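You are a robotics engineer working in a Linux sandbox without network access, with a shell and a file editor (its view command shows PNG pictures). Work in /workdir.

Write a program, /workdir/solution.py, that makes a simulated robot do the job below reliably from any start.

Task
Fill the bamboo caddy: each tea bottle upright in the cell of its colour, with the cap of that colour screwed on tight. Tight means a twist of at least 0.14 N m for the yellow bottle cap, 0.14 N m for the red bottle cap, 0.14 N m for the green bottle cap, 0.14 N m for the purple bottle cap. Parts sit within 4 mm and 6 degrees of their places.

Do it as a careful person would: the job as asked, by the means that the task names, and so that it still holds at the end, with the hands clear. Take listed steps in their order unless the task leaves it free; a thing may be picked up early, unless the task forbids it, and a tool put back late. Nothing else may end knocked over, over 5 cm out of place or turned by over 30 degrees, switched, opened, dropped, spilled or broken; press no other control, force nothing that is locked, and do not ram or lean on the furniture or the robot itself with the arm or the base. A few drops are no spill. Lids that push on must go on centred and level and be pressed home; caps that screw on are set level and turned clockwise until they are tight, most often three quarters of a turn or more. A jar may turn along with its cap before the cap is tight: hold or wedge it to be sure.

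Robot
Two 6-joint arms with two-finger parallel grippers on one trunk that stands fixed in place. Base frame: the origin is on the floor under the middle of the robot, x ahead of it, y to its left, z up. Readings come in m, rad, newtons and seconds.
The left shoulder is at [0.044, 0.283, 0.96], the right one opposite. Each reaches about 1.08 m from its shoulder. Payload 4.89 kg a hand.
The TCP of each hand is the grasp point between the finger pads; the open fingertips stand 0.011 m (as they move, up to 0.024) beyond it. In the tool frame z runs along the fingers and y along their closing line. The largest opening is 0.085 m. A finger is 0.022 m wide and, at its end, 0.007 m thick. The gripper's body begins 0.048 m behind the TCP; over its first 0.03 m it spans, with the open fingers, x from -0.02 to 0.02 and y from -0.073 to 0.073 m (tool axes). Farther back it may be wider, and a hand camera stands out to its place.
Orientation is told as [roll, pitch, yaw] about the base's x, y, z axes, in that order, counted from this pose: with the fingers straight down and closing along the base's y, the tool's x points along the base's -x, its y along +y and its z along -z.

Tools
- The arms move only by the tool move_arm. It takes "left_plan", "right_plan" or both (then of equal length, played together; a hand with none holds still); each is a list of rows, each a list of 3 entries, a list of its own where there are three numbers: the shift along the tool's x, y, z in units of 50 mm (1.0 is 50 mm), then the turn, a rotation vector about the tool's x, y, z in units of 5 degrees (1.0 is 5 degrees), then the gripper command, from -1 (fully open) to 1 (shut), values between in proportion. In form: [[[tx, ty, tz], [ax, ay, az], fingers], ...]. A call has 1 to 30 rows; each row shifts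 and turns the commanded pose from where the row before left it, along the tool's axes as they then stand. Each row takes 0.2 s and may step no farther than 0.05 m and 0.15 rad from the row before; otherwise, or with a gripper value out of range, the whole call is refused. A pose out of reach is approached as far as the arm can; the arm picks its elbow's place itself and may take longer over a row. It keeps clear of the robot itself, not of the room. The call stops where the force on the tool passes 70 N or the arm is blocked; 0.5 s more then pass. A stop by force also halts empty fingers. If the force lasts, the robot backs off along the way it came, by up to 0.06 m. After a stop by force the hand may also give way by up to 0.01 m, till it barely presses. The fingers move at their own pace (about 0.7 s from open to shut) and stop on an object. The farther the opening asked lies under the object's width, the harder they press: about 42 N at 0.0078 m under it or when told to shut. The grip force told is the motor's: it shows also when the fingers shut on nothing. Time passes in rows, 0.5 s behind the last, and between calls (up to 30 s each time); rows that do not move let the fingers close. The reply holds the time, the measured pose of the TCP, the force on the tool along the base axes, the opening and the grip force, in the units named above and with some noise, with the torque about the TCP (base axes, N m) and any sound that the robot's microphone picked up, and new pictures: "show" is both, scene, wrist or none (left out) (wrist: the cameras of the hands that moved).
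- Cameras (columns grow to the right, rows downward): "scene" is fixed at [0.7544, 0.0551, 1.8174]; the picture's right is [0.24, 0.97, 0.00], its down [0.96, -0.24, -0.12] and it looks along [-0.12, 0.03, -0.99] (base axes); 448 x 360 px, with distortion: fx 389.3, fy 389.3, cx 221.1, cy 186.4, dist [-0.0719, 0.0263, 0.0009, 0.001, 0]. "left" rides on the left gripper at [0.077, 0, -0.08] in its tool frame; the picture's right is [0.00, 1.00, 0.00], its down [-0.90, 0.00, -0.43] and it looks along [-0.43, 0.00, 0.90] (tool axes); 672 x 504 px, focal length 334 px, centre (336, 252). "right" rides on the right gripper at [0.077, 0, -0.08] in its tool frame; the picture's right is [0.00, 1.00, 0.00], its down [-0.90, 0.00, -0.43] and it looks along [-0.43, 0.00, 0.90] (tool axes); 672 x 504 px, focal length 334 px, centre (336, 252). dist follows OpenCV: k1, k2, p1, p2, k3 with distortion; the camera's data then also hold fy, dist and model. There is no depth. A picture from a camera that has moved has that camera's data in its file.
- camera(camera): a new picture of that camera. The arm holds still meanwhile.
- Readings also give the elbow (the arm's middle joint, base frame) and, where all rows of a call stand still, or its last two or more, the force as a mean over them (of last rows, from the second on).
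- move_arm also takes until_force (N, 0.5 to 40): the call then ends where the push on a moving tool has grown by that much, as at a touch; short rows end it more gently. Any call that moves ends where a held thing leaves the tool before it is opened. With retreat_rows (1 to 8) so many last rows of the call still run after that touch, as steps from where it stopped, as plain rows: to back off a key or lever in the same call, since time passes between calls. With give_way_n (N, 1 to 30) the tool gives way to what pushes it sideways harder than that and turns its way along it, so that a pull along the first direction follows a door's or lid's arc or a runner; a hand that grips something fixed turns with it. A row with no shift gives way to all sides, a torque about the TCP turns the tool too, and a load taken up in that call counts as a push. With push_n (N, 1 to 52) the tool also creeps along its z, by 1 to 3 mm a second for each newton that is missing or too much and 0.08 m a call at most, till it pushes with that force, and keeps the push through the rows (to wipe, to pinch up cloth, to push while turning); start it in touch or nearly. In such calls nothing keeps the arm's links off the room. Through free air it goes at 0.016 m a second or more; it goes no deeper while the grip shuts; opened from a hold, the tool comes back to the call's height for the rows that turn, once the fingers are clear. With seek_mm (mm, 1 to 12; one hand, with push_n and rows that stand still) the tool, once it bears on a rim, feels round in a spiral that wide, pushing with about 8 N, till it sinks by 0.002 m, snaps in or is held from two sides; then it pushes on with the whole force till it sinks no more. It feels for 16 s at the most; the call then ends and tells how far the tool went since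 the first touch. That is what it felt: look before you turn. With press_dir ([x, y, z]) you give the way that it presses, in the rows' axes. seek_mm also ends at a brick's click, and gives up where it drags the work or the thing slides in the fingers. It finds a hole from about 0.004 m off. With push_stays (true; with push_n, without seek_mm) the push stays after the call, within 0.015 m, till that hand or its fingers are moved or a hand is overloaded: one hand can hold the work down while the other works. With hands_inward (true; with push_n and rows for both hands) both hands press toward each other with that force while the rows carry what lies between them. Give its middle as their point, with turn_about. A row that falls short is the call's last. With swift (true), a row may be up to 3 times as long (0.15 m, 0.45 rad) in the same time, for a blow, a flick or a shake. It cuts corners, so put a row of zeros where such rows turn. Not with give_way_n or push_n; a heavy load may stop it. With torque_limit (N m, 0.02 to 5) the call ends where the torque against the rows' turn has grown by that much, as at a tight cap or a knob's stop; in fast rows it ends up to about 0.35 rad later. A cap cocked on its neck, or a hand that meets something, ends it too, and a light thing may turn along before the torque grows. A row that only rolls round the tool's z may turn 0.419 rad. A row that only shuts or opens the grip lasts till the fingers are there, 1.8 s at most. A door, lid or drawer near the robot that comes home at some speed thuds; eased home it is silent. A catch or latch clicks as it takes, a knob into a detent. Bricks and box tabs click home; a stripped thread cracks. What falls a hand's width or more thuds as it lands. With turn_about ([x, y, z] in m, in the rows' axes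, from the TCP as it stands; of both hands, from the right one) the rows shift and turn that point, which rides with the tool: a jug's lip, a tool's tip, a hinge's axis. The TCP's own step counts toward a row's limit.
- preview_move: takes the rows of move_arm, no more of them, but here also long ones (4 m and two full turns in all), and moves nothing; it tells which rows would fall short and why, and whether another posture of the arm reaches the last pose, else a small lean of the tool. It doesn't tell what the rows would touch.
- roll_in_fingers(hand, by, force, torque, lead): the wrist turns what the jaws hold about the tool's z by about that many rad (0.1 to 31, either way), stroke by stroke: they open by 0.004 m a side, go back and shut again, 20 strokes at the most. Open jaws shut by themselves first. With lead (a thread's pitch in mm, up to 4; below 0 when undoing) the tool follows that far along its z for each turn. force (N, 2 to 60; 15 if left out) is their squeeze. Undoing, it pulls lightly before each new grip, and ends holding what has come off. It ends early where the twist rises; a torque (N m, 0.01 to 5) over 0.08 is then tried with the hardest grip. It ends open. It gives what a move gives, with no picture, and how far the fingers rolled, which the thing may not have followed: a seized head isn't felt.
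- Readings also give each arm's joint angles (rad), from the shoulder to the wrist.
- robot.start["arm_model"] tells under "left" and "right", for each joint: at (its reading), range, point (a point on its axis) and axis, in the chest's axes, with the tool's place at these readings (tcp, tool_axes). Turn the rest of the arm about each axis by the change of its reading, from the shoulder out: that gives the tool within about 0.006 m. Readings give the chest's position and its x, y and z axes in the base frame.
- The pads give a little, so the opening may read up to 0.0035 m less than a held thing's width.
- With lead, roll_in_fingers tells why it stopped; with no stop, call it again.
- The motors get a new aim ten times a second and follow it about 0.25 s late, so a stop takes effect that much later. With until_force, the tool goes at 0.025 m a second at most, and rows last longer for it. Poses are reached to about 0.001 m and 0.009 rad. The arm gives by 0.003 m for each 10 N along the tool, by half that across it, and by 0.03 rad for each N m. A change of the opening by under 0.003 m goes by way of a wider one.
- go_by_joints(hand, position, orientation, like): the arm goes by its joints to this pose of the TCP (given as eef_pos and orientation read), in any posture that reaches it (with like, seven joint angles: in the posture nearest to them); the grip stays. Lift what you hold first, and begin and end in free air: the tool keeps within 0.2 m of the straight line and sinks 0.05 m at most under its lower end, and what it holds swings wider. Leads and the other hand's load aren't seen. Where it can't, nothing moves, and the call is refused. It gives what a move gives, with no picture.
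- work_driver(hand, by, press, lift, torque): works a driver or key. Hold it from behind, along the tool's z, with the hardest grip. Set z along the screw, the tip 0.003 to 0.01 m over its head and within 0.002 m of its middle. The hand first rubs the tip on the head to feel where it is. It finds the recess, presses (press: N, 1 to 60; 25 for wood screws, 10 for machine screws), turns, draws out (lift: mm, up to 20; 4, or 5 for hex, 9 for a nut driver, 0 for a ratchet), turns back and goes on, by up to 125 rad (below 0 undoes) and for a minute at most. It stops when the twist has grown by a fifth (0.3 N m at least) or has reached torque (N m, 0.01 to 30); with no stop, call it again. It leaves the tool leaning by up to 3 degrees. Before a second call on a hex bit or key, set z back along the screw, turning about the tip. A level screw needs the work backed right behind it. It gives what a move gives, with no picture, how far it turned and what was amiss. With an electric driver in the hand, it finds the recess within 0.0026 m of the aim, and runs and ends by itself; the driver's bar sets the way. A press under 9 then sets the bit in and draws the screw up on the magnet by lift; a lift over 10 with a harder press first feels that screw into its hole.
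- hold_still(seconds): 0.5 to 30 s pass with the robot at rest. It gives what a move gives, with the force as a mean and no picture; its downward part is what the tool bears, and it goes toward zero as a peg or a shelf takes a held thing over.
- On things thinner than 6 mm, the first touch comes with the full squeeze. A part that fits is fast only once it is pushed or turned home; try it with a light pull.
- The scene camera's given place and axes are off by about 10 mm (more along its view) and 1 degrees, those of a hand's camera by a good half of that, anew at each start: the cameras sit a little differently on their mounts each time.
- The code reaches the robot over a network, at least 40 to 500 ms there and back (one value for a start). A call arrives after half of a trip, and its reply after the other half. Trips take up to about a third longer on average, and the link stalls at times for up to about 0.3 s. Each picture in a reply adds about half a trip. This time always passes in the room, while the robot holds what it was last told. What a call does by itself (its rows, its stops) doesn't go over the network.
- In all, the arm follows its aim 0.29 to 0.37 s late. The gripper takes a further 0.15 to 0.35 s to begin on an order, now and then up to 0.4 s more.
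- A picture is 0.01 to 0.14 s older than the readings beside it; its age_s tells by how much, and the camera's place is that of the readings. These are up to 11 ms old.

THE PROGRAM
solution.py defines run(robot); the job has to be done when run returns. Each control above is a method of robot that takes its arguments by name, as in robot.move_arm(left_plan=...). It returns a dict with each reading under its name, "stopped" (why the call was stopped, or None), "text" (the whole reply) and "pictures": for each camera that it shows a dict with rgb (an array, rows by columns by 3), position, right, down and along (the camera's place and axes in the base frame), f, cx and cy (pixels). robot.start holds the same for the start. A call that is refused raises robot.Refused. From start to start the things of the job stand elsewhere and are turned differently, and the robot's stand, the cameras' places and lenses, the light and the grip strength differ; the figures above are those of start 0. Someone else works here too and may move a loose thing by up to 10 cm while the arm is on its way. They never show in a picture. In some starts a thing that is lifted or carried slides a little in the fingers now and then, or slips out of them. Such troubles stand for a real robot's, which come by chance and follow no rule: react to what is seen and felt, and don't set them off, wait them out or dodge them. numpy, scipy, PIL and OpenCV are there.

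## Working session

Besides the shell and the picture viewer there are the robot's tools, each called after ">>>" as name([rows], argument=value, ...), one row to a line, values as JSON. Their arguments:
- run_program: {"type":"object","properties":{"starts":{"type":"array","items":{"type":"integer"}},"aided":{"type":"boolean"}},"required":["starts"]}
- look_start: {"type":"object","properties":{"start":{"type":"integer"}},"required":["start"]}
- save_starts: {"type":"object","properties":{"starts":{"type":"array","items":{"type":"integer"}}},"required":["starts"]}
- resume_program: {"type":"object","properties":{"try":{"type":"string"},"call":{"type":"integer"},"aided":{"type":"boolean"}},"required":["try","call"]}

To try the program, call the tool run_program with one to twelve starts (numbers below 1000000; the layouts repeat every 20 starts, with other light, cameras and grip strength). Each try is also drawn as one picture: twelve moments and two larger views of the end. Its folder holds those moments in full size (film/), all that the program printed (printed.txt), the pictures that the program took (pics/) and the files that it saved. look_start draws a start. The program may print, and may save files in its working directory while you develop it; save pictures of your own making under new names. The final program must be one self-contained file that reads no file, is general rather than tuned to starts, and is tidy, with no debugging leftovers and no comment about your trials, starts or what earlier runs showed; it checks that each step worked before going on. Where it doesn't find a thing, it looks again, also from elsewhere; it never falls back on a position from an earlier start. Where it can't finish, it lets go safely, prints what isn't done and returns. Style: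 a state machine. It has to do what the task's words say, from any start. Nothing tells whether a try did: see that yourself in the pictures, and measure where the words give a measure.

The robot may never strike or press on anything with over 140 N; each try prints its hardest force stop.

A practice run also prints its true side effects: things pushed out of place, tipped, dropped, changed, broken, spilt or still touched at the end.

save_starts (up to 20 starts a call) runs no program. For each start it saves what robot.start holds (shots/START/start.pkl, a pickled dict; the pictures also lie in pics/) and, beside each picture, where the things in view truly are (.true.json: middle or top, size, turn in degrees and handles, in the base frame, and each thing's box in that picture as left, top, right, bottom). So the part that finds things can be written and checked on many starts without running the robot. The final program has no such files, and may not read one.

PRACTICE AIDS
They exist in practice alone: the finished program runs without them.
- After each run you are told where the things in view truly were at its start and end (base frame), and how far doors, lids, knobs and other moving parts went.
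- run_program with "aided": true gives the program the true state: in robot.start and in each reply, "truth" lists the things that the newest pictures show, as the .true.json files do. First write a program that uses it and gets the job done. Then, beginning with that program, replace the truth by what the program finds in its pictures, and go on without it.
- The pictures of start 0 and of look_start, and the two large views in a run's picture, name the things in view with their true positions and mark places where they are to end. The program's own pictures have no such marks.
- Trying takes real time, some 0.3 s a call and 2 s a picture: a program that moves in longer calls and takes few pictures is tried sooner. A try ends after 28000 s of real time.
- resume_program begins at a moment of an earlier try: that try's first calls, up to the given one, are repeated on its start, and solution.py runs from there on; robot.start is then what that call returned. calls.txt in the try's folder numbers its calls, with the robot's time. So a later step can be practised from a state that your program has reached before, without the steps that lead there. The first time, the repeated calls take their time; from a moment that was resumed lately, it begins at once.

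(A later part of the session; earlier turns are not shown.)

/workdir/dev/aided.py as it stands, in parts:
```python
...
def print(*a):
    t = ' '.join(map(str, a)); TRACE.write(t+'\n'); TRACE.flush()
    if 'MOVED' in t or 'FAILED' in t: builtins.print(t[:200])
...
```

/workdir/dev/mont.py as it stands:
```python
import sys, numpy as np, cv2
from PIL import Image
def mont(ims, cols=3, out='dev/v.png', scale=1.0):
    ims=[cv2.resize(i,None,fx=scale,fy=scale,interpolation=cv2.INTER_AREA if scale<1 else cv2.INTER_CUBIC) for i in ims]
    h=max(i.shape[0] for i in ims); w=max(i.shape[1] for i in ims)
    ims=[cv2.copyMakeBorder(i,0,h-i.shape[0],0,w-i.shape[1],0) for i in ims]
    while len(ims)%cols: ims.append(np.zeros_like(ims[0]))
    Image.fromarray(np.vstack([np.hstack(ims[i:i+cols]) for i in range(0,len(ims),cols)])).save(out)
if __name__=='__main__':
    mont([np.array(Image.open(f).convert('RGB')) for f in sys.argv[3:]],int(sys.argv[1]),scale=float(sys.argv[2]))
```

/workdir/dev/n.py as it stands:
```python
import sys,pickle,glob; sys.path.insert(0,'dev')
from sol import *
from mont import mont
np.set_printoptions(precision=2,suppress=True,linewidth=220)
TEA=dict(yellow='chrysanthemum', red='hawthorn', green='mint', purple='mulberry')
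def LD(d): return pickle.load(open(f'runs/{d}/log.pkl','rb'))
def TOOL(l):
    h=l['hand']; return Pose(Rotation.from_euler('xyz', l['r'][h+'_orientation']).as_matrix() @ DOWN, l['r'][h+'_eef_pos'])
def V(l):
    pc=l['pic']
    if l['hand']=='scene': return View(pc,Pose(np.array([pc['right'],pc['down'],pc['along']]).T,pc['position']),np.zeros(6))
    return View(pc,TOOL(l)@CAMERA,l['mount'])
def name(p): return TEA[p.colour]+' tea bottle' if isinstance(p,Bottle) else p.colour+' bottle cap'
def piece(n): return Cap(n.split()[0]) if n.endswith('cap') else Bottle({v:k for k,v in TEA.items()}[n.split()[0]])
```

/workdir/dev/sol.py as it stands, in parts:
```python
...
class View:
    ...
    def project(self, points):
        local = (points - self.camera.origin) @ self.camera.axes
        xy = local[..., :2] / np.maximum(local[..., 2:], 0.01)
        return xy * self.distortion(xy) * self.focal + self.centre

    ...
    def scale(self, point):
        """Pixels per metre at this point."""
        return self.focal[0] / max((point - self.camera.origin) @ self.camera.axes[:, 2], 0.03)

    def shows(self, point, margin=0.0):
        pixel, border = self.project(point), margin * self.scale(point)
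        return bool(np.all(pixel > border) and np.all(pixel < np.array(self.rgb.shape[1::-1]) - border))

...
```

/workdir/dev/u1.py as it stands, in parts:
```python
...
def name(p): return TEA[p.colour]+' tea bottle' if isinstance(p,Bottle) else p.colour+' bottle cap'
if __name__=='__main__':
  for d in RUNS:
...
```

>>> run_program(starts=[61,62,64,67,70,73,76,78], aided=true)

```text
start 61: the program ran to its end; ended at 887 s after 310 calls; force stops 3, the hardest at 94 N; side effects: none; picture: runs/014_start61/film.png
truly, at the start (base frame, m): bamboo bottle caddy middle [0.615, -0.031, 0.826], turned -126.0 degrees; chrysanthemum tea bottle middle [0.684, 0.195, 0.872], turned -90.0 degrees; hawthorn tea bottle middle [0.595, 0.288, 0.872], turned -98.0 degrees; mint tea bottle middle [0.588, 0.202, 0.872], turned -90.0 degrees; mulberry tea bottle middle [0.691, 0.281, 0.872], turned -98.0 degrees; yellow bottle cap middle [0.654, -0.227, 0.817], turned -91.0 degrees; red bottle cap middle [0.728, -0.305, 0.817], turned -91.0 degrees; green bottle cap middle [0.73, -0.229, 0.817], turned -91.0 degrees; purple bottle cap middle [0.652, -0.303, 0.817], turned -91.0 degrees; cap board middle [0.691, -0.266, 0.805], turned -91.0 degrees; bottle board middle [0.64, 0.242, 0.805], turned -94.0 degrees; kitchen scale tare button middle [0.814, -0.32, 0.819], slid to -0.0 (shut 0.0, open 0.002); kitchen scale middle [0.9, -0.265, 0.809], turned -90.0 degrees
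truly, at the end (base frame, m): bamboo bottle caddy middle [0.616, -0.032, 0.826], turned -126.0 degrees; chrysanthemum tea bottle middle [0.675, 0.051, 0.874], turned -36.0 degrees; hawthorn tea bottle middle [0.564, 0.086, 0.864], turned -127.0 degrees; mint tea bottle middle [0.596, -0.06, 0.874], turned 53.0 degrees; mulberry tea bottle middle [0.557, -0.116, 0.874], turned 144.0 degrees; yellow bottle cap middle [0.675, 0.051, 0.933], turned -4.0 degrees; red bottle cap middle [0.728, -0.305, 0.817], turned -91.0 degrees; green bottle cap middle [0.596, -0.06, 0.933], turned -13.0 degrees; purple bottle cap middle [0.711, -0.11, 0.821], turned -13.0 degrees; bottle board middle [0.64, 0.242, 0.805], turned -94.0 degrees; cap board middle [0.691, -0.266, 0.805], turned -91.0 degrees
truly, parts that move: kitchen scale tare button slides from 0 (shut) to 2 (open) mm: -0 at the start, -0 to -0 on the way, -0 at the end; kettle switch turns from 0 (shut) to 14 (open) degrees: 0 at the start, 0 to 0 on the way, 0 at the end
Setback in grasp: TEST DROP
Setback in grasp: TEST DROP
Setback in grasp: the red bottle has moved
Setback in grasp: the yellow bottle slipped out
Setback in grasp: the yellow bottle slipped out
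Setback in grasp: the red bottle has moved
Setback in locate: the red bottle is not where it was
Setback in locate: the red bottle is not where it was
Setback in locate: the red bottle is not where it was
Setback in grasp: the red bottle has moved
Setback in locate: the red bottle is not where it was
Setback in grasp: TEST DROP
Setback in grasp: the right arm was stopped: stopped in row 7 (right hand): the force on the tool passed its limit at 94 N (the readings are from after the stop); the commanded pose is now the measured one
Setback in turn_over: the purple cap has moved
Setback in turn_over: the right arm was stopped: stopped in row 12 (right hand): the force on the tool passed its limit at 70 N (the readings are from after the stop); the commanded pose is now the measured one
Setback in turn_over: the right arm was stopped: stopped in row 11 (right hand): the force on the tool passed its limit at 73 N (the readings are from after the stop); the commanded pose is now the measured one
Setback in turn_over: the right arm was stopped: stopped in row 12 (right hand): the arm was blocked (hand on something outside); the commanded pose is now the measured one
Not done: red bottle, red cap, purple cap

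start 62: the program ran to its end; ended at 512 s after 173 calls; force stops 0; side effects: bottle red on the floor; picture: runs/014_start62/film.png
truly, at the start (base frame, m): bamboo bottle caddy middle [0.825, 0.063, 0.826], turned -89.0 degrees; chrysanthemum tea bottle middle [0.815, 0.345, 0.872], turned 119.0 degrees; hawthorn tea bottle middle [0.712, 0.38, 0.872], turned -70.0 degrees; mint tea bottle middle [0.716, 0.309, 0.872], turned -72.0 degrees; mulberry tea bottle middle [0.799, 0.418, 0.872], turned -80.0 degrees; yellow bottle cap middle [0.713, -0.14, 0.818], turned 130.0 degrees; red bottle cap middle [0.818, -0.211, 0.817], turned -134.0 degrees; green bottle cap middle [0.783, -0.138, 0.817], turned -18.0 degrees; purple bottle cap middle [0.732, -0.216, 0.817], turned -89.0 degrees; cap board middle [0.769, -0.177, 0.805], turned -89.0 degrees; bottle board middle [0.763, 0.364, 0.805], turned -76.0 degrees
truly, at the end (base frame, m): bamboo bottle caddy middle [0.825, 0.063, 0.826], turned -90.0 degrees; chrysanthemum tea bottle middle [0.668, 0.162, 0.824], turned -34.0 degrees; mint tea bottle middle [0.824, 0.029, 0.874], turned -180.0 degrees; mulberry tea bottle middle [0.757, 0.172, 0.824], turned 9.0 degrees; yellow bottle cap middle [0.713, -0.14, 0.818], turned 130.0 degrees; red bottle cap middle [0.818, -0.211, 0.817], turned -134.0 degrees; green bottle cap middle [0.783, -0.138, 0.817], turned -18.0 degrees; purple bottle cap middle [0.732, -0.216, 0.817], turned -89.0 degrees
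truly, parts that move: kitchen scale tare button slides from 0 (shut) to 2 (open) mm: -0 at the start, -0 to -0 on the way, -0 at the end; kettle switch turns from 0 (shut) to 14 (open) degrees: 0 at the start, 0 to 0 on the way, 0 at the end; kettle lid turns from 0 (shut) to 82 (open) degrees: -0 at the start, -0 to -0 on the way, -0 at the end
Setback in grasp: TEST DROP
Setback in grasp: TEST DROP
Setback in grasp: the purple bottle cannot be gripped where it is
Setback in turn_over: the yellow bottle has moved
Setback in turn_over: there is no table under the hand
Setback in set_down: there is no table under the hand
Setback in set_down: there is no table under the hand
Setback in set_down: there is no table under the hand
Setback in set_down: there is no table under the hand
Setback in set_down: there is no table under the hand
Setback in set_down: there is no table under the hand
Setback in set_down: there is no table under the hand
Setback in set_down: there is no table under the hand
Setback in set_down: there is no table under the hand
Setback in set_down: there is no table under the hand
Setback in set_down: there is no table under the hand
Setback in set_down: there is no table under the hand
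Setback in set_down: there is no table under the hand
Setback in set_down: there is no table under the hand
Setback in grasp: the yellow bottle cannot be gripped where it is
Setback in grasp: the purple bottle cannot be gripped where it is
Setback in grasp: the yellow bottle cannot be gripped where it is
Setback in grasp: the yellow bottle cannot be gripped where it is
Setback in grasp: the purple bottle cannot be gripped where it is
Not done: yellow bottle, red bottle, purple bottle, yellow cap, red cap, green cap, purple cap

start 64: the program ran to its end; ended at 807 s after 267 calls; force stops 0; side effects: none; picture: runs/014_start64/film.png
truly, at the start (base frame, m): bamboo bottle caddy middle [0.747, 0.037, 0.826], turned -133.0 degrees; chrysanthemum tea bottle middle [0.835, 0.327, 0.872], turned -78.0 degrees; hawthorn tea bottle middle [0.747, 0.403, 0.872], turned -105.0 degrees; mint tea bottle middle [0.766, 0.323, 0.872], turned 7.0 degrees; mulberry tea bottle middle [0.824, 0.412, 0.872], turned -86.0 degrees; yellow bottle cap middle [0.741, -0.152, 0.817], turned -90.0 degrees; red bottle cap middle [0.817, -0.228, 0.817], turned -90.0 degrees; green bottle cap middle [0.834, -0.165, 0.818], turned 77.0 degrees; purple bottle cap middle [0.741, -0.228, 0.817], turned -90.0 degrees; cap board middle [0.779, -0.19, 0.805], turned -90.0 degrees; bottle board middle [0.782, 0.363, 0.805], turned -82.0 degrees
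truly, at the end (base frame, m): bamboo bottle caddy middle [0.742, 0.041, 0.826], turned -136.0 degrees; chrysanthemum tea bottle middle [0.816, 0.111, 0.874], turned -49.0 degrees; hawthorn tea bottle middle [0.729, -0.076, 0.831], turned 131.0 degrees; mint tea bottle middle [0.718, 0.016, 0.874], turned 134.0 degrees; mulberry tea bottle middle [0.621, 0.11, 0.864], turned -115.0 degrees; yellow bottle cap middle [0.816, 0.111, 0.933], turned -171.0 degrees; red bottle cap middle [0.82, -0.23, 0.817], turned -89.0 degrees; green bottle cap middle [0.718, -0.058, 0.856], turned 46.0 degrees; purple bottle cap middle [0.744, -0.231, 0.817], turned -89.0 degrees
truly, parts that move: kitchen scale tare button slides from 0 (shut) to 2 (open) mm: -0 at the start, -0 to -0 on the way, -0 at the end; kettle switch turns from 0 (shut) to 14 (open) degrees: 0 at the start, 0 to 0 on the way, 0 at the end; kettle lid turns from 0 (shut) to 82 (open) degrees: -0 at the start, -0 to -0 on the way, -0 at the end
Setback in grasp: TEST DROP
Setback in grasp: TEST DROP
Setback in locate: the red bottle is not where it was
Setback in turn_over: there is no table under the hand
Setback in set_down: there is no table under the hand
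Setback in set_down: there is no table under the hand
Setback in set_down: there is no table under the hand
Setback in set_down: there is no table under the hand
Setback in set_down: there is no table under the hand
Setback in set_down: there is no table under the hand
Setback in set_down: there is no table under the hand
Setback in set_down: there is no table under the hand
Setback in grasp: the red bottle has moved
Setback in turn_over: the hand met something on its way down to the red bottle
Setback in turn_over: the red bottle cannot be gripped where it is
Setback in grasp: the red bottle cannot be gripped where it is
Setback in grasp: the red bottle cannot be gripped where it is
Setback in grasp: the red bottle cannot be gripped where it is
Setback in grasp: TEST DROP
Setback in grasp: TEST DROP
Setback in turn_over: the green cap cannot be gripped where it is
Setback in grasp: the green cap has moved
Setback in grasp: the green cap has moved
Setback in grasp: the green cap has moved
Not done: red bottle, purple bottle, red cap, green cap, purple cap

start 67: the program ran to its end; ended at 898 s after 316 calls; force stops 0; side effects: bottle green on the floor; picture: runs/014_start67/film.png
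truly, at the start (base frame, m): bamboo bottle caddy middle [0.688, 0.007, 0.826], turned -98.0 degrees; chrysanthemum tea bottle middle [0.722, 0.278, 0.872], turned -148.0 degrees; hawthorn tea bottle middle [0.593, 0.328, 0.872], turned -76.0 degrees; mint tea bottle middle [0.619, 0.246, 0.872], turned -68.0 degrees; mulberry tea bottle middle [0.684, 0.358, 0.872], turned -76.0 degrees; yellow bottle cap middle [0.647, -0.178, 0.819], turned -3.0 degrees; red bottle cap middle [0.727, -0.278, 0.817], turned -95.0 degrees; green bottle cap middle [0.734, -0.202, 0.817], turned -95.0 degrees; purple bottle cap middle [0.666, -0.244, 0.817], turned 88.0 degrees; bottle board middle [0.651, 0.302, 0.805], turned -72.0 degrees; cap board middle [0.693, -0.237, 0.805], turned -95.0 degrees; rock sugar tub middle [0.9, 0.19, 0.835], turned -87.0 degrees; kitchen scale tare button middle [0.814, -0.27, 0.819], slid to -0.0 (shut 0.0, open 0.002)
truly, at the end (base frame, m): bamboo bottle caddy middle [0.688, 0.007, 0.826], turned -98.0 degrees; chrysanthemum tea bottle middle [0.702, 0.108, 0.874], turned 79.0 degrees; hawthorn tea bottle middle [0.693, 0.04, 0.874], turned 169.0 degrees; mint tea bottle middle [0.495, -0.269, 0.024], turned 119.0 degrees; mulberry tea bottle middle [0.675, -0.094, 0.874], turned -101.0 degrees; yellow bottle cap middle [0.702, 0.108, 0.933], turned 34.0 degrees; red bottle cap middle [0.693, 0.04, 0.933], turned 127.0 degrees; green bottle cap middle [0.734, -0.202, 0.817], turned -95.0 degrees; purple bottle cap middle [0.675, -0.094, 0.933], turned 55.0 degrees; bottle board middle [0.651, 0.302, 0.805], turned -72.0 degrees; cap board middle [0.693, -0.236, 0.805], turned -95.0 degrees
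truly, parts that move: kitchen scale tare button slides from 0 (shut) to 2 (open) mm: -0 at the start, -0 to -0 on the way, -0 at the end; kettle switch turns from 0 (shut) to 14 (open) degrees: 0 at the start, 0 to 0 on the way, 0 at the end
Setback in grasp: the yellow bottle slipped out
Setback in grasp: TEST DROP
Setback in grasp: TEST DROP
Setback in turn_over: there is no table under the hand
Setback in set_down: there is no table under the hand
Setback in set_down: there is no table under the hand
Setback in set_down: there is no table under the hand
Setback in set_down: there is no table under the hand
Setback in recover: the green bottle slipped out
Setback in locate: the green bottle is not where it was
Setback in grasp: TEST DROP
Setback in grasp: TEST DROP
Setback in seat: the purple cap slipped out
Setback in set_down: the red cap slipped out
Setback in turn_over: the red cap has moved
Not done: green bottle, green cap

start 70: the program ran to its end; ended at 885 s after 295 calls; force stops 2, the hardest at 80 N; side effects: none; picture: runs/014_start70/film.png
truly, at the start (base frame, m): bamboo bottle caddy middle [0.843, -0.047, 0.826], turned -89.0 degrees; chrysanthemum tea bottle middle [0.875, 0.184, 0.874], turned -172.0 degrees; hawthorn tea bottle middle [0.772, 0.287, 0.872], turned -102.0 degrees; mint tea bottle middle [0.795, 0.197, 0.872], turned 30.0 degrees; mulberry tea bottle middle [0.885, 0.252, 0.873], turned -9.0 degrees; yellow bottle cap middle [0.714, -0.243, 0.817], turned -90.0 degrees; red bottle cap middle [0.79, -0.319, 0.817], turned -90.0 degrees; green bottle cap middle [0.79, -0.243, 0.817], turned -90.0 degrees; purple bottle cap middle [0.714, -0.319, 0.817], turned -90.0 degrees; cap board middle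 [0.752, -0.281, 0.805], turned -90.0 degrees; kitchen scale tare button middle [0.964, -0.32, 0.819], slid to -0.0 (shut 0.0, open 0.002); bottle board middle [0.813, 0.238, 0.805], turned -98.0 degrees
truly, at the end (base frame, m): bamboo bottle caddy middle [0.844, -0.047, 0.826], turned -89.0 degrees; chrysanthemum tea bottle middle [0.842, 0.056, 0.874], turned 91.0 degrees; hawthorn tea bottle middle [0.741, -0.028, 0.824], turned -81.0 degrees; mint tea bottle middle [0.71, 0.12, 0.828], turned 91.0 degrees; mulberry tea bottle middle [0.846, -0.149, 0.874], turned 91.0 degrees; yellow bottle cap middle [0.705, -0.15, 0.809], turned 158.0 degrees; red bottle cap middle [0.79, -0.319, 0.817], turned -90.0 degrees; green bottle cap middle [0.79, -0.243, 0.817], turned -90.0 degrees; purple bottle cap middle [0.683, -0.094, 0.809], turned -127.0 degrees
truly, parts that move: kitchen scale tare button slides from 0 (shut) to 2 (open) mm: -0 at the start, -0 to -0 on the way, -0 at the end; kettle switch turns from 0 (shut) to 14 (open) degrees: 0 at the start, 0 to 0 on the way, 0 at the end
Setback in grasp: TEST DROP
Setback in grasp: the green bottle slipped out
Setback in grasp: TEST DROP
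Setback in grasp: the purple bottle slipped out
Setback in grasp: the green bottle slipped out
Setback in turn_over: the hand met something on its way down to the red bottle
Setback in locate: the green bottle is not where it was
Setback in turn_over: the right arm was stopped: stopped in row 2 (right hand): the force on the tool passed its limit at 70 N (the readings are from after the stop); the commanded pose is now the measured one
Setback in locate: the green bottle is not where it was
Setback in turn_over: the hand met something on its way down to the red bottle
Setback in locate: the green bottle is not where it was
Setback in turn_over: the hand met something on its way down to the red bottle
Setback in grasp: the fingers did not close on the green bottle
Setback in grasp: TEST DROP
Setback in grasp: TEST DROP
Setback in turn_over: the purple cap cannot be gripped where it is
Setback in grasp: the yellow cap has moved
Setback in grasp: the yellow cap has moved
Setback in grasp: the yellow cap has moved
Setback in grasp: the yellow cap has moved
Setback in grasp: the purple cap has moved
Setback in grasp: the yellow cap has moved
Setback in grasp: the purple cap has moved
Setback in grasp: the yellow cap has moved
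Not done: red bottle, green bottle, yellow cap, red cap, green cap, purple cap

start 73: the program ran to its end; ended at 1009 s after 357 calls; force stops 12, the hardest at 117 N; side effects: none; picture: runs/014_start73/film.png
truly, at the start (base frame, m): bamboo bottle caddy middle [0.801, -0.026, 0.826], turned -94.0 degrees; chrysanthemum tea bottle middle [0.816, 0.211, 0.872], turned -122.0 degrees; hawthorn tea bottle middle [0.774, 0.31, 0.872], turned -11.0 degrees; mint tea bottle middle [0.721, 0.244, 0.872], turned -117.0 degrees; mulberry tea bottle middle [0.848, 0.268, 0.872], turned -125.0 degrees; yellow bottle cap middle [0.704, -0.243, 0.817], turned -81.0 degrees; red bottle cap middle [0.791, -0.306, 0.817], turned -81.0 degrees; green bottle cap middle [0.779, -0.231, 0.817], turned -81.0 degrees; purple bottle cap middle [0.706, -0.333, 0.819], turned 23.0 degrees; bottle board middle [0.785, 0.256, 0.805], turned -121.0 degrees; cap board middle [0.747, -0.274, 0.805], turned -81.0 degrees; rock sugar tub middle [1.0, 0.14, 0.835], turned -87.0 degrees
truly, at the end (base frame, m): bamboo bottle caddy middle [0.801, -0.026, 0.826], turned -94.0 degrees; chrysanthemum tea bottle middle [0.808, 0.075, 0.874], turned 176.0 degrees; hawthorn tea bottle middle [0.659, 0.103, 0.824], turned 100.0 degrees; mint tea bottle middle [0.798, -0.059, 0.874], turned -97.0 degrees; mulberry tea bottle middle [0.794, -0.128, 0.874], turned -4.0 degrees; yellow bottle cap middle [0.62, -0.217, 0.821], turned -99.0 degrees; red bottle cap middle [0.791, -0.306, 0.817], turned -81.0 degrees; green bottle cap middle [0.798, -0.059, 0.932], turned -16.0 degrees; purple bottle cap middle [0.665, -0.074, 0.809], turned -86.0 degrees
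truly, parts that move: kitchen scale tare button slides from 0 (shut) to 2 (open) mm: -0 at the start, -0 to -0 on the way, -0 at the end; kettle switch turns from 0 (shut) to 14 (open) degrees: 0 at the start, 0 to 0 on the way, 0 at the end; kettle lid turns from 0 (shut) to 82 (open) degrees: -0 at the start, -0 to -0 on the way, -0 at the end
passed its limit at 75 N (the readings are from after the stop); the commanded pose is now the measured one
Setback in set_down: the right arm was stopped: stopped in row 4 (right hand): the force on the tool passed its limit at 93 N (the readings are from after the stop); the commanded pose is now the measured one
Setback in set_down: the right arm was stopped: stopped in row 3 (right hand): the force on the tool passed its limit at 70 N (the readings are from after the stop); the commanded pose is now the measured one
Setback in set_down: the right arm was stopped: stopped in row 4 (right hand): the force on the tool passed its limit at 79 N (the readings are from after the stop); the commanded pose is now the measured one
Setback in set_down: the right arm was stopped: stopped in row 4 (right hand): the force on the tool passed its limit at 117 N (the readings are from after the stop); the commanded pose is now the measured one
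Setback in set_down: the right arm was stopped: stopped in row 5 (right hand): the force on the tool passed its limit at 83 N (the readings are from after the stop); the commanded pose is now the measured one
Setback in set_down: the right arm was stopped: stopped in row 5 (right hand): the force on the tool passed its limit at 79 N (the readings are from after the stop); the commanded pose is now the measured one
Setback in set_down: the right arm was stopped: stopped in row 5 (right hand): the force on the tool passed its limit at 109 N (the readings are from after the stop); the commanded pose is now the measured one
Setback in set_down: the right arm was stopped: stopped in row 5 (right hand): the force on the tool passed its limit at 110 N (the readings are from after the stop); the commanded pose is now the measured one
Setback in recover: the yellow cap slipped out
Setback in grasp: TEST DROP
Setback in grasp: the purple cap has moved
Setback in grasp: the purple cap has moved
Setback in turn_over: the right arm was stopped: stopped in row 11 (right hand): the force on the tool passed its limit at 70 N (the readings are from after the stop); the commanded pose is now the measured one
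Setback in turn_over: the right arm was stopped: stopped in row 11 (right hand): the force on the tool passed its limit at 104 N (the readings are from after the stop); the commanded pose is now the measured one
Setback in turn_over: the hand met something on its way down to the purple cap
Not done: red bottle, yellow cap, red cap, purple cap

start 76: the program ran to its end; ended at 748 s after 245 calls; force stops 0; side effects: none; picture: runs/014_start76/film.png
truly, at the start (base frame, m): bamboo bottle caddy middle [0.709, 0.105, 0.826], turned -85.0 degrees; chrysanthemum tea bottle middle [0.718, 0.328, 0.872], turned -86.0 degrees; hawthorn tea bottle middle [0.6, 0.407, 0.874], turned -102.0 degrees; mint tea bottle middle [0.603, 0.322, 0.874], turned 133.0 degrees; mulberry tea bottle middle [0.734, 0.423, 0.873], turned 171.0 degrees; yellow bottle cap middle [0.576, -0.099, 0.817], turned -94.0 degrees; red bottle cap middle [0.647, -0.18, 0.817], turned -94.0 degrees; green bottle cap middle [0.667, -0.09, 0.819], turned -5.0 degrees; purple bottle cap middle [0.57, -0.157, 0.817], turned 67.0 degrees; bottle board middle [0.67, 0.371, 0.805], turned -90.0 degrees; cap board middle [0.611, -0.139, 0.805], turned -94.0 degrees; kitchen scale tare button middle [0.814, -0.17, 0.819], slid to -0.0 (shut 0.0, open 0.002); rock sugar tub middle [0.9, 0.29, 0.835], turned -87.0 degrees
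truly, at the end (base frame, m): bamboo bottle caddy middle [0.714, 0.104, 0.826], turned -83.0 degrees; chrysanthemum tea bottle middle [0.658, 0.038, 0.864], turned 96.0 degrees; hawthorn tea bottle middle [0.709, 0.139, 0.874], turned -174.0 degrees; mint tea bottle middle [0.717, 0.071, 0.874], turned 97.0 degrees; mulberry tea bottle middle [0.726, 0.003, 0.874], turned 6.0 degrees; yellow bottle cap middle [0.577, -0.099, 0.817], turned -94.0 degrees; red bottle cap middle [0.6, 0.015, 0.809], turned -110.0 degrees; green bottle cap middle [0.576, -0.017, 0.821], turned 8.0 degrees; purple bottle cap middle [0.726, 0.003, 0.933], turned 100.0 degrees; bottle board middle [0.67, 0.371, 0.805], turned -90.0 degrees
truly, parts that move: kitchen scale tare button slides from 0 (shut) to 2 (open) mm: -0 at the start, -0 to -0 on the way, -0 at the end; kettle switch turns from 0 (shut) to 14 (open) degrees: 0 at the start, 0 to 0 on the way, 0 at the end; kettle lid turns from 0 (shut) to 82 (open) degrees: -0 at the start, -0 to -0 on the way, -0 at the end
Setback in grasp: TEST DROP
Setback in grasp: TEST DROP
Setback in grasp: the red bottle has moved
Setback in turn_over: there is no table under the hand
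Setback in set_down: there is no table under the hand
Setback in set_down: there is no table under the hand
Setback in set_down: there is no table under the hand
Setback in set_down: there is no table under the hand
Setback in set_down: there is no table under the hand
Setback in set_down: there is no table under the hand
Setback in set_down: there is no table under the hand
Setback in set_down: there is no table under the hand
Setback in set_down: there is no table under the hand
Setback in set_down: there is no table under the hand
Setback in set_down: there is no table under the hand
Setback in set_down: there is no table under the hand
Setback in set_down: there is no table under the hand
Setback in set_down: there is no table under the hand
Setback in set_down: there is no table under the hand
Setback in grasp: TEST DROP
Setback in grasp: TEST DROP
Setback in turn_over: the green cap has moved
Setback in grasp: the hand met something on its way down to the red cap
Setback in grasp: the green cap cannot be gripped where it is
Not done: yellow bottle, yellow cap, red cap, green cap

start 78: the program ran to its end; ended at 871 s after 291 calls; force stops 0; side effects: none; picture: runs/014_start78/film.png
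truly, at the start (base frame, m): bamboo bottle caddy middle [0.616, 0.096, 0.826], turned -67.0 degrees; chrysanthemum tea bottle middle [0.672, 0.321, 0.874], turned 36.0 degrees; hawthorn tea bottle middle [0.555, 0.404, 0.874], turned -97.0 degrees; mint tea bottle middle [0.593, 0.299, 0.874], turned 98.0 degrees; mulberry tea bottle middle [0.648, 0.391, 0.872], turned -32.0 degrees; yellow bottle cap middle [0.535, -0.13, 0.819], turned 0.0 degrees; red bottle cap middle [0.611, -0.226, 0.817], turned -89.0 degrees; green bottle cap middle [0.609, -0.15, 0.817], turned -89.0 degrees; purple bottle cap middle [0.548, -0.242, 0.818], turned -108.0 degrees; bottle board middle [0.605, 0.361, 0.805], turned -74.0 degrees; cap board middle [0.572, -0.189, 0.805], turned -89.0 degrees; kitchen scale tare button middle [0.764, -0.22, 0.819], slid to -0.0 (shut 0.0, open 0.002); rock sugar tub middle [0.85, 0.24, 0.835], turned -87.0 degrees; kitchen scale middle [0.85, -0.165, 0.809], turned -90.0 degrees
truly, at the end (base frame, m): bamboo bottle caddy middle [0.616, 0.096, 0.826], turned -67.0 degrees; chrysanthemum tea bottle middle [0.577, 0.19, 0.874], turned -67.0 degrees; hawthorn tea bottle middle [0.603, 0.127, 0.874], turned 19.0 degrees; mint tea bottle middle [0.629, 0.065, 0.874], turned 19.0 degrees; mulberry tea bottle middle [0.655, 0.002, 0.874], turned 19.0 degrees; yellow bottle cap middle [0.641, 0.191, 0.809], turned 14.0 degrees; red bottle cap middle [0.603, 0.127, 0.933], turned -3.0 degrees; green bottle cap middle [0.629, 0.065, 0.933], turned -105.0 degrees; purple bottle cap middle [0.655, 0.002, 0.933], turned -30.0 degrees; bottle board middle [0.605, 0.361, 0.805], turned -74.0 degrees; cap board middle [0.572, -0.189, 0.805], turned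 -89.0 degrees
truly, parts that move: kitchen scale tare button slides from 0 (shut) to 2 (open) mm: -0 at the start, -0 to -0 on the way, -0 at the end; kettle switch turns from 0 (shut) to 14 (open) degrees: 0 at the start, 0 to 0 on the way, 0 at the end; kettle lid turns from 0 (shut) to 82 (open) degrees: -0 at the start, -0 to -0 on the way, -0 at the end
Setback in grasp: the green bottle slipped out
Setback in grasp: TEST DROP
Setback in grasp: TEST DROP
Setback in turn_over: there is no table under the hand
Setback in set_down: there is no table under the hand
Setback in set_down: there is no table under the hand
Setback in grasp: TEST DROP
Setback in grasp: TEST DROP
Setback in grasp: the yellow cap has moved
Setback in locate: the green cap is not where it was
Setback in seat: the yellow cap slipped out
Setback in grasp: the hand met something on its way down to the yellow cap
Setback in grasp: the hand met something on its way down to the yellow cap
Setback in grasp: the hand met something on its way down to the yellow cap
Setback in grasp: the hand met something on its way down to the yellow cap
Setback in grasp: the hand met something on its way down to the yellow cap
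Setback in grasp: the yellow cap cannot be gripped where it is
Not done: yellow cap
```

```bash
cd /workdir; cat > dev/tr.sh <<'EOF'
#!/bin/bash
# usage: tr.sh run from to
sed -n "$2,$3p" /workdir/runs/$1/trace.txt | sed -e "s/'show': 'wrist'//; s/{} //; s/\[ */[/g; s/  */ /g; s/ F \[/ F[/; s/ M \[[^]]*\]//; s/stopped in row/STOP/; s/(right hand): //; s/(left hand): //; s/the force on the tool//" | grep -v "^ caddy" | awk '/^ picture/{printf "  (pic %s)\n",$2;next}{print}' | cut -c1-${W:-150}
EOF
chmod +x dev/tr.sh; grep -n "SETBACK" runs/014_start76/trace.txt | head -6; n=$(grep -n "no table" runs/014_start76/trace.txt | head -1 | cut -d: -f1); dev/tr.sh 014_start76 $((n-48)) $((n+12))
```

```text
134:!! SETBACK the red bottle has moved
184:!! SETBACK there is no table under the hand
194:!! SETBACK there is no table under the hand
204:!! SETBACK there is no table under the hand
214:!! SETBACK there is no table under the hand
224:!! SETBACK there is no table under the hand
 155.7 l n1 [0.5977, 0.4247, 0.9686] [-0.005, 0.002, -0.48] F[0.4, -0.6, 0.4] w 0.0828 
 157.4 l n3 [0.5974, 0.4232, 0.9885] [-0.004, -0.002, -0.48] F[0.0, -0.4, -0.3] w 0.0828 
== choose red bottle left
== locate yellow bottle left
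 160.6 l n9 [0.7451, 0.3287, 1.0502] [0.006, -0.007, 0.064] F[0.9, 0.1, 0.4] w 0.0668 
  (pic 26)
 find red bottle 0.48 at [0.5924 0.4268 0.8695] tilt 5.0 err [-0.6 2.8 -4.5] true tilt 5 yaw -114.0
 find yellow bottle 0.74 at [0.6515 0.3591 0.8287] tilt 89.3 brg 168 err [18.5 -2.9 -3.3] true tilt 90 yaw -102.0
== locate yellow bottle left
 165.2 l n7 [0.6794, 0.3623, 1.0151] [0.0, 0.002, 0.12] F[-0.5, 0.2, 0.4] w 0.0668 
  (pic 27)
 find red bottle 0.92 at [0.5926 0.4241 0.8741] tilt 5.6 err [-0.4 0.1 0.1] true tilt 5 yaw -114.0
 find yellow bottle 0.73 at [0.6514 0.3579 0.8298] tilt 89.1 brg 168 err [18.4 -4.1 -2.2] true tilt 90 yaw -102.0
== grasp yellow bottle left
 173.3 l n27 [0.633, 0.3616, 0.8901] [0.003, -0.002, 2.929] F[0.0, -0.3, 0.6] w 0.0688 
  (pic 28)
 fit yellow bottle 0.68 at [0.648 0.3594 0.8319] tilt 84.9 brg 168 err [15. -2.6 -0.1] true tilt 90 yaw -102.0
 175.0 l n2 [0.6287, 0.3634, 0.8926] [0.003, 0.0, 2.929] F[0.1, 0.0, -0.2] w 0.0688 
 178.0 l n10 {'until_force': 6} [0.6276, 0.364, 0.8443] [0.003, -0.002, 2.929] F[-0.1, 0.1, -0.5] w 0.0688 
 180.4 l n1 [0.6276, 0.3638, 0.8445] [0.0, 0.0, 2.929] F[-0.7, 0.4, 0.8] w 0.048 
 183.4 l n10 [0.6285, 0.3649, 0.9902] [-0.002, -0.002, 2.929] F[0.0, -0.3, -1.9] w 0.048 
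  (pic 29)
 grip True [0.084 0.0007 0.0139] [0.4 88.3 -0. ] at [0.648 0.3603 0.9782] tilt 88.1 brg 168 err [13. -3.7 0.2] true tilt 90 yaw -102.0
== deliver yellow bottle left
== set_down yellow bottle left
 189.5 l n17 [0.5795, 0.1632, 0.9896] [0.0, 0.029, 1.267] F[-0.1, -0.4, -2.1] w 0.048 
  (pic 30)
 grip True [0.0839 0.0011 0.0135] [0.4 88.9 -0. ] at [0.5727 0.1441 0.9779] tilt 90.5 brg 72 err [-4.3 -12.9 0.9] true tilt 92 yaw 162.0
 192.6 l n6 [0.5814, 0.1637, 0.8465] [-0.002, 0.021, 1.267] F[0.5, -0.4, -2.8] w 0.048 
 194.6 l n7 {'until_force': 4} [0.5795, 0.1637, 0.8372] [-0.002, 0.021, 1.267] F[0.2, 0.8, -2.6] w 0.048 STOP 6  changed by as much as was asked; the 
 196.3 l n1 [0.5796, 0.1638, 0.8374] [-0.002, 0.021, 1.267] F[0.0, 0.8, -0.3] w 0.0651 
 199.3 l n10 [0.5789, 0.1629, 0.9903] [-0.002, 0.021, 1.267] F[0.2, 0.3, -0.5] w 0.0651 
  (pic 31)
== turn_over yellow bottle left
 203.0 l n12 [0.6009, 0.2298, 0.8825] [0.002, 0.876, 1.265] F[0.1, 0.0, -0.1] w 0.0683 
  (pic 32)
 fit yellow bottle 0.67 at [0.5728 0.142 0.8238] tilt 88.4 brg 73 err [-5.2 -16. -0.2] true tilt 90 yaw 162.0
 204.5 l n1 [0.6002, 0.2274, 0.8827] [0.002, 0.883, 1.274] F[0.3, -0.4, -0.5] w 0.0683 
 208.9 l n17 {'until_force': 6} [0.5789, 0.1668, 0.8305] [0.004, 0.883, 1.274] F[0.2, 0.4, 0.3] w 0.0683 
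 211.3 l n1 [0.579, 0.1671, 0.8306] [0.002, 0.883, 1.272] F[-0.5, -0.6, 0.0] w 0.0481 
 213.8 l n7 [0.579, 0.1676, 0.9246] [0.002, 0.883, 1.272] F[0.1, 0.1, -1.9] w 0.0481 
  (pic 33)
 grip True [0.0509 0.0011 0.0748] [0.3 37.6 -0. ] at [0.5705 0.1429 0.9186] tilt 88.2 brg 73 err [-5.5 -15.1 0.6] true tilt 90 yaw 162.0
 218.4 l n14 [0.5721, 0.1387, 0.9245] [-0.007, -0.66, 1.278] F[-0.3, -0.5, -2.2] w 0.0481 
  (pic 34)
 grip True [0.049 0.0011 0.0767] [0.6 35.2 -0. ] at [0.5733 0.144 0.8978] tilt 2.6 err [-0.7 -1. -16.2] true tilt 2 yaw 163.0
 220.9 l n3 [0.5723, 0.1395, 0.9021] [-0.015, -0.62, 1.278] F[-0.5, 0.3, -3.5] w 0.0481 
 223.3 l n7 {'until_force': 4} [0.5722, 0.14, 0.8823] [-0.015, -0.62, 1.278] F[0.0, 0.5, -2.6] w 0.0481 
!! SETBACK there is no table under the hand
== recover yellow bottle left
 226.3 l n10 [0.5723, 0.1413, 1.0329] [-0.015, -0.62, 1.278] F[0.8, 0.2, -1.7] w 0.0481 
== deliver yellow bottle left
== set_down yellow bottle left
 231.4 l n16 [0.5923, 0.0978, 1.0332] [-0.019, -0.611, -0.292] F[0.9, -0.3, -3.0] w 0.0481 
  (pic 35)
 grip True [0.0511 0.0015 0.0747] [0.7 37.5 -0. ] at [0.596 0.097 1.0066] tilt 2.5 err [-2. 1. -16.4] true tilt 4 yaw 73.0
 234.6 l n6 [0.5926, 0.0975, 0.903] [-0.019, -0.654, -0.298] F[0.5, -0.3, -2.2] w 0.0481 
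 237.0 l n7 {'until_force': 4} [0.5922, 0.0973, 0.8824] [-0.026, -0.656, -0.295] F[-0.4, 0.9, 0.3] w 0.0481 
!! SETBACK there is no table under the hand
== recover yellow bottle left
 240.0 l n10 [0.5919, 0.0961, 1.0299] [-0.02, -0.654, -0.299] F[-0.3, -1.0, -1.8] w 0.0481 
```

```bash
cd /workdir; cat > dev/crops.py <<'EOF'
from n import *
def crop(l,n,size=0.09,out=260):
    v=V(l); c=np.array(l['all'][n]['centre']); px=v.project(c); r=size*v.scale(c)
    M=np.array([[out/2/r,0,out/2-px[0]*out/2/r],[0,out/2/r,out/2-px[1]*out/2/r]])
    return cv2.warpAffine(l['pic']['rgb'],M,(out,out),flags=cv2.INTER_CUBIC)
if __name__=='__main__':
    ims=[]
    for d in sorted(glob.glob('runs/014*')):
        L=LD(d[5:]); seen=set()
        for i,l in enumerate(L):
            n=l['piece']
            if n and n.endswith('bottle') and n in l['all'] and abs(l['all'][n]['tilt']-90)<25 and l['tag'] in('locate','search') and (n,l['hand']=='scene') not in seen and V(l).shows(np.array(l['all'][n]['centre'])):
                seen.add((n,l['hand']=='scene')); im=crop(l,n); cv2.putText(im,f'{d[-2:]}:{i}',(2,14),0,0.5,(255,0,0),2); ims.append(im)
    print(len(ims)); mont(ims[:24],6)
EOF
python dev/crops.py
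```

```text
14
```

View /workdir/dev/v.png

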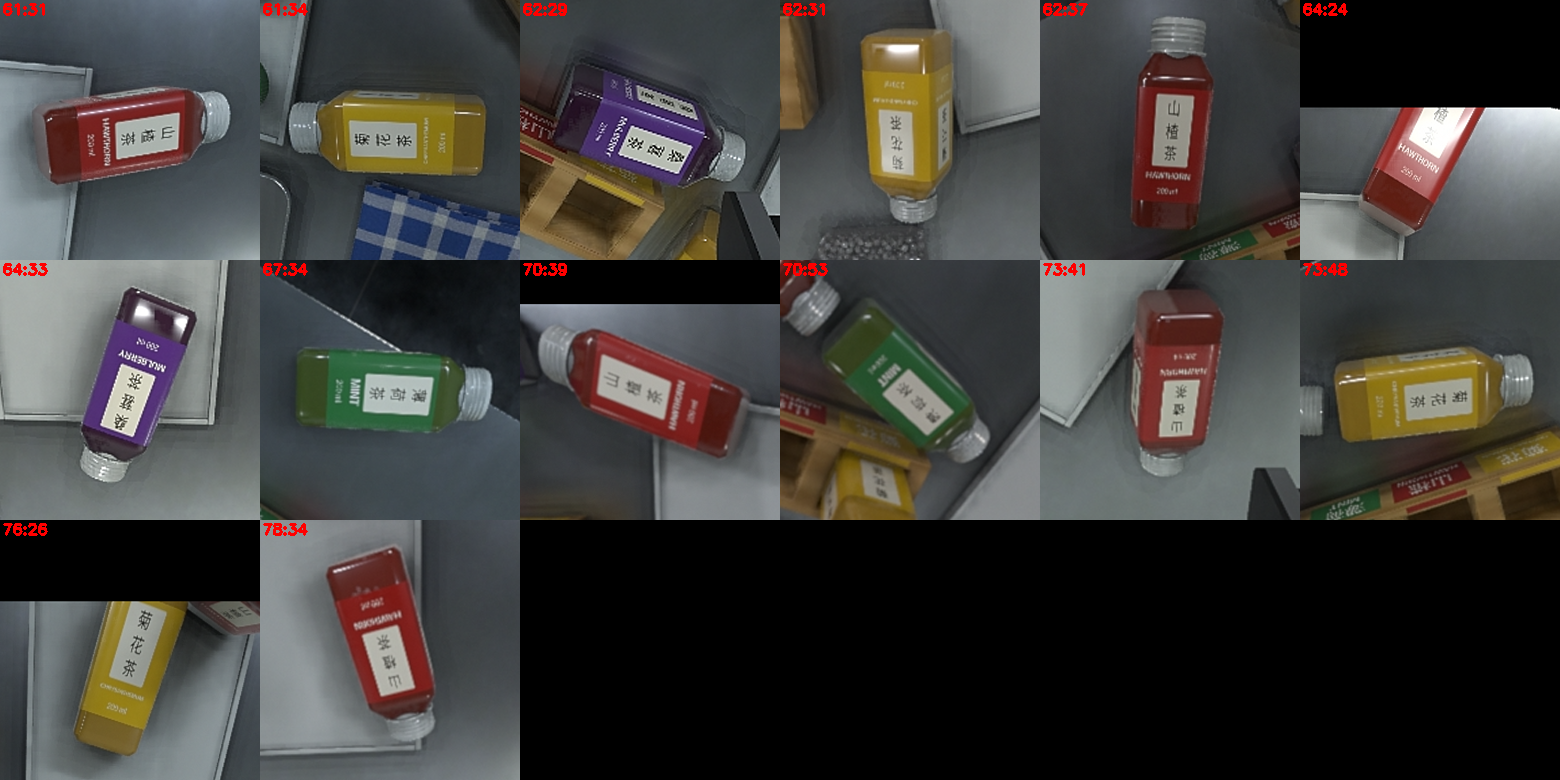

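```bash
cd /workdir; for r in 61 70 73; do echo "### $r"; grep -B3 "passed its\|was blocked" runs/014_start$r/trace.txt | grep -v "SETBACK\|picture\|^--" | sed -e "s/'show': 'wrist'//; s/{} //; s/\[ */[/g; s/  */ /g; s/ M \[[^]]*\]//; s/stopped in row/STOP/; s/(right hand): //; s/the force on the tool//" | cut -c1-150 | head -24; done
```

```text
### 61
 grip True [-0.0001 0.0003 0.0273] [0.5 -0.6 0. ] at [0.7278 -0.2295 0.9721] tilt 0.7 err [-0.2 0.5 0.1] true tilt 0 yaw -92.0
 572.0 r n19 [0.5676, 0.0882, 0.9904] [-0.002, 0.002, -2.197] F [0.2, 0.4, -0.3] w 0.041 
 574.0 r n11 [0.5691, 0.0905, 0.952] [-0.017, 0.665, -2.196] F [-0.2, 1.1, 6.0] w 0.041 STOP 7  passed its limit at 94 N (the reading
 799.8 r n11 [0.7099, -0.1136, 0.99] [0.004, -0.042, 1.335] F [0.2, -0.6, 0.5] w 0.0571 
== turn_over purple cap right
 803.0 r n12 [0.6924, -0.0444, 0.8954] [0.028, 0.824, 1.356] F [-0.1, 0.7, 0.5] w 0.0613 STOP 12  passed its limit at 70 N (the readin
 835.4 r n10 [0.7116, -0.1133, 0.9901] [-0.002, -0.024, 1.334] F [0.1, 0.1, -0.1] w 0.0577 
== turn_over purple cap right
 838.4 r n12 [0.6876, -0.0479, 0.9155] [0.049, 0.752, 1.387] F [0.5, 0.7, 3.6] w 0.0604 STOP 11  passed its limit at 73 N (the readin
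 870.2 r n10 [0.7089, -0.1125, 0.9904] [0.0, -0.026, 1.341] F [0.4, -0.4, -0.3] w 0.0574 
== turn_over purple cap right
 874.2 r n12 [0.6894, -0.0455, 0.9175] [0.061, 0.768, 1.412] F [-0.1, 0.4, 4.8] w 0.0604 STOP 12 the arm was blocked (hand on something outside); the 
### 70
 fit red bottle 0.83 at [0.7146 -0.0625 0.8234] tilt 90.0 brg -66 err [0.6 -0.5 -0.6] true tilt 90 yaw 114.0
 479.0 r n1 [0.7498, -0.1451, 0.8914] [0.072, 0.857, -1.107] F [-12.9, -0.7, 28.0] w 0.0684 
 480.3 r n2 [0.75, -0.1452, 0.8913] [0.073, 0.859, -1.103] F [-18.2, -1.4, 39.1] w 0.0684 
 481.9 r n2 [0.7505, -0.1439, 0.8811] [0.035, 0.864, -1.136] F [-2.7, -1.9, 2.1] w 0.0684 STOP 2  passed its limit at 70 N (the reading
 595.9 r n15 [0.7068, 0.0421, 0.9112] [-0.176, 0.82, 1.438] F [5.4, -2.8, 59.5] w 0.0798 
 597.2 r n7 [0.7078, 0.0432, 0.9086] [-0.176, 0.814, 1.438] F [7.1, -1.6, 61.2] w 0.0858 
 598.5 r n6 [0.7103, 0.0431, 0.908] [-0.182, 0.812, 1.442] F [9.2, -2.0, 65.6] w 0.0858 
 599.7 r n18 {'until_force': 6} [0.7136, 0.043, 0.9094] [-0.248, 0.77, 1.384] F [-0.5, -0.5, 4.3] w 0.071 STOP 3  passed its limit at 80 N (the readin
### 73
 grip True [-0.0002 -0.0002 0.0271] [-1. 0.9 0. ] at [0.7026 -0.2449 0.9734] tilt 1.5 err [0.6 0.1 -0.6] true tilt 0 yaw -81.0
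 721.7 r n15 [0.6888, -0.0021, 0.9916] [0.0, 0.005, -1.644] F [-0.1, -1.1, -0.3] w 0.0407 
 723.7 r n11 [0.6918, -0.0025, 0.9516] [0.047, 0.653, -1.613] F [-1.8, 0.3, 5.4] w 0.0407 STOP 7  passed its limit at 89 N (the reading
 730.2 r n17 [0.6891, -0.0021, 0.9887] [0.014, -0.016, 0.314] F [0.2, -0.8, 0.5] w 0.0407 
 grip True [-0. -0.0002 0.0238] [-0.9 -4.4 0. ] at [0.6886 -0.0021 0.9739] tilt 5.3 err [-0.4 -0.1 0.9] true tilt 43 yaw -70.0
 732.2 r n6 [0.7, 0.0027, 0.9494] [0.044, -0.016, 0.309] F [0.9, 1.1, 3.5] w 0.0413 STOP 4  passed its limit at 75 N (the reading
 736.0 r n3 [0.6899, -0.0019, 0.9884] [0.019, 0.079, 0.323] F [0.8, -0.2, -0.4] w 0.0413 
 grip True [0.003 -0.0005 0.021 ] [-1.9 -2.2 0. ] at [0.6859 -0.0032 0.9767] tilt 2.4 err [-0.1 -0.2 -0.3] true tilt 4 yaw -67.0
 737.9 r n6 [0.6945, 0.0014, 0.9492] [0.064, 0.035, 0.328] F [-1.4, -0.1, 6.5] w 0.0417 STOP 4  passed its limit at 93 N (the reading
 741.7 r n3 [0.6923, -0.0006, 0.9889] [0.028, 0.037, 0.32] F [-0.6, 0.1, 0.3] w 0.0417 
 grip True [0.0035 -0.0008 0.02 ] [-3.9 -0. 0. ] at [0.6885 -0.0018 0.978 ] tilt 3.1 err [-0.5 -0.8 -0. ] true tilt 4 yaw -67.0
 743.2 r n6 [0.6932, 0.0005, 0.951] [0.035, 0.026, 0.318] F [0.2, 0.2, 6.2] w 0.0413 STOP 3  passed its limit at 70 N (the reading
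 746.8 r n3 [0.6914, -0.0015, 0.9898] [0.07, 0.004, 0.318] F [0.0, -0.2, 0.0] w 0.0413 
 grip True [0.0035 -0.0009 0.0203] [-4.5 -0.1 0. ] at [0.6878 -0.002 0.9785] tilt 0.6 err [-0.2 -0. 0.5] true tilt 0 yaw -67.0
 748.8 r n6 [0.6975, 0.002, 0.9478] [0.112, -0.012, 0.323] F [-0.2, -0.5, 5.5] w 0.0415 STOP 4  passed its limit at 79 N (the reading
 752.8 r n3 [0.6908, -0.0009, 0.9903] [0.075, 0.002, 0.313] F [0.0, 0.2, 0.5] w 0.0415 
 grip True [0.0038 -0.0011 0.0189] [-6. 0.9 0. ] at [0.6871 -0.0015 0.9803] tilt 2.0 err [0.1 -0.5 0.3] true tilt 2 yaw -68.0
 754.5 r n6 [0.6922, -0.0006, 0.9463] [0.161, -0.01, 0.319] F [-0.3, 0.5, 5.1] w 0.0428 STOP 4  passed its limit at 117 N (the readin
 758.3 r n3 [0.6914, -0.0018, 0.9897] [0.096, -0.023, 0.319] F [-0.4, 0.1, 0.7] w 0.0429 
 grip True [0.0082 -0.0021 0.014 ] [-14.3 -6.4 0. ] at [0.6826 -0.0041 0.9842] tilt 11.7 err [-0.4 -0.1 0.2] true tilt 14 yaw -60.0
 760.0 r n7 [0.6996, 0.0035, 0.944] [0.239, 0.03, 0.325] F [-0.1, -0.5, 3.1] w 0.0429 STOP 5  passed its limit at 83 N (the reading
 763.8 r n3 [0.6983, 0.0001, 0.9891] [0.251, 0.106, 0.333] F [-0.3, -0.6, -0.7] w 0.0429 
 grip True [0.009 -0.0023 0.0137] [-15.8 -0.5 0. ] at [0.6888 -0.0017 0.9852] tilt 5.7 err [-0.2 -0.7 0.2] true tilt 5 yaw -57.0
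 765.7 r n7 [0.7005, 0.0026, 0.9426] [0.321, 0.04, 0.33] F [-0.9, 0.2, 5.6] w 0.0424 STOP 5  passed its limit at 79 N (the reading
```

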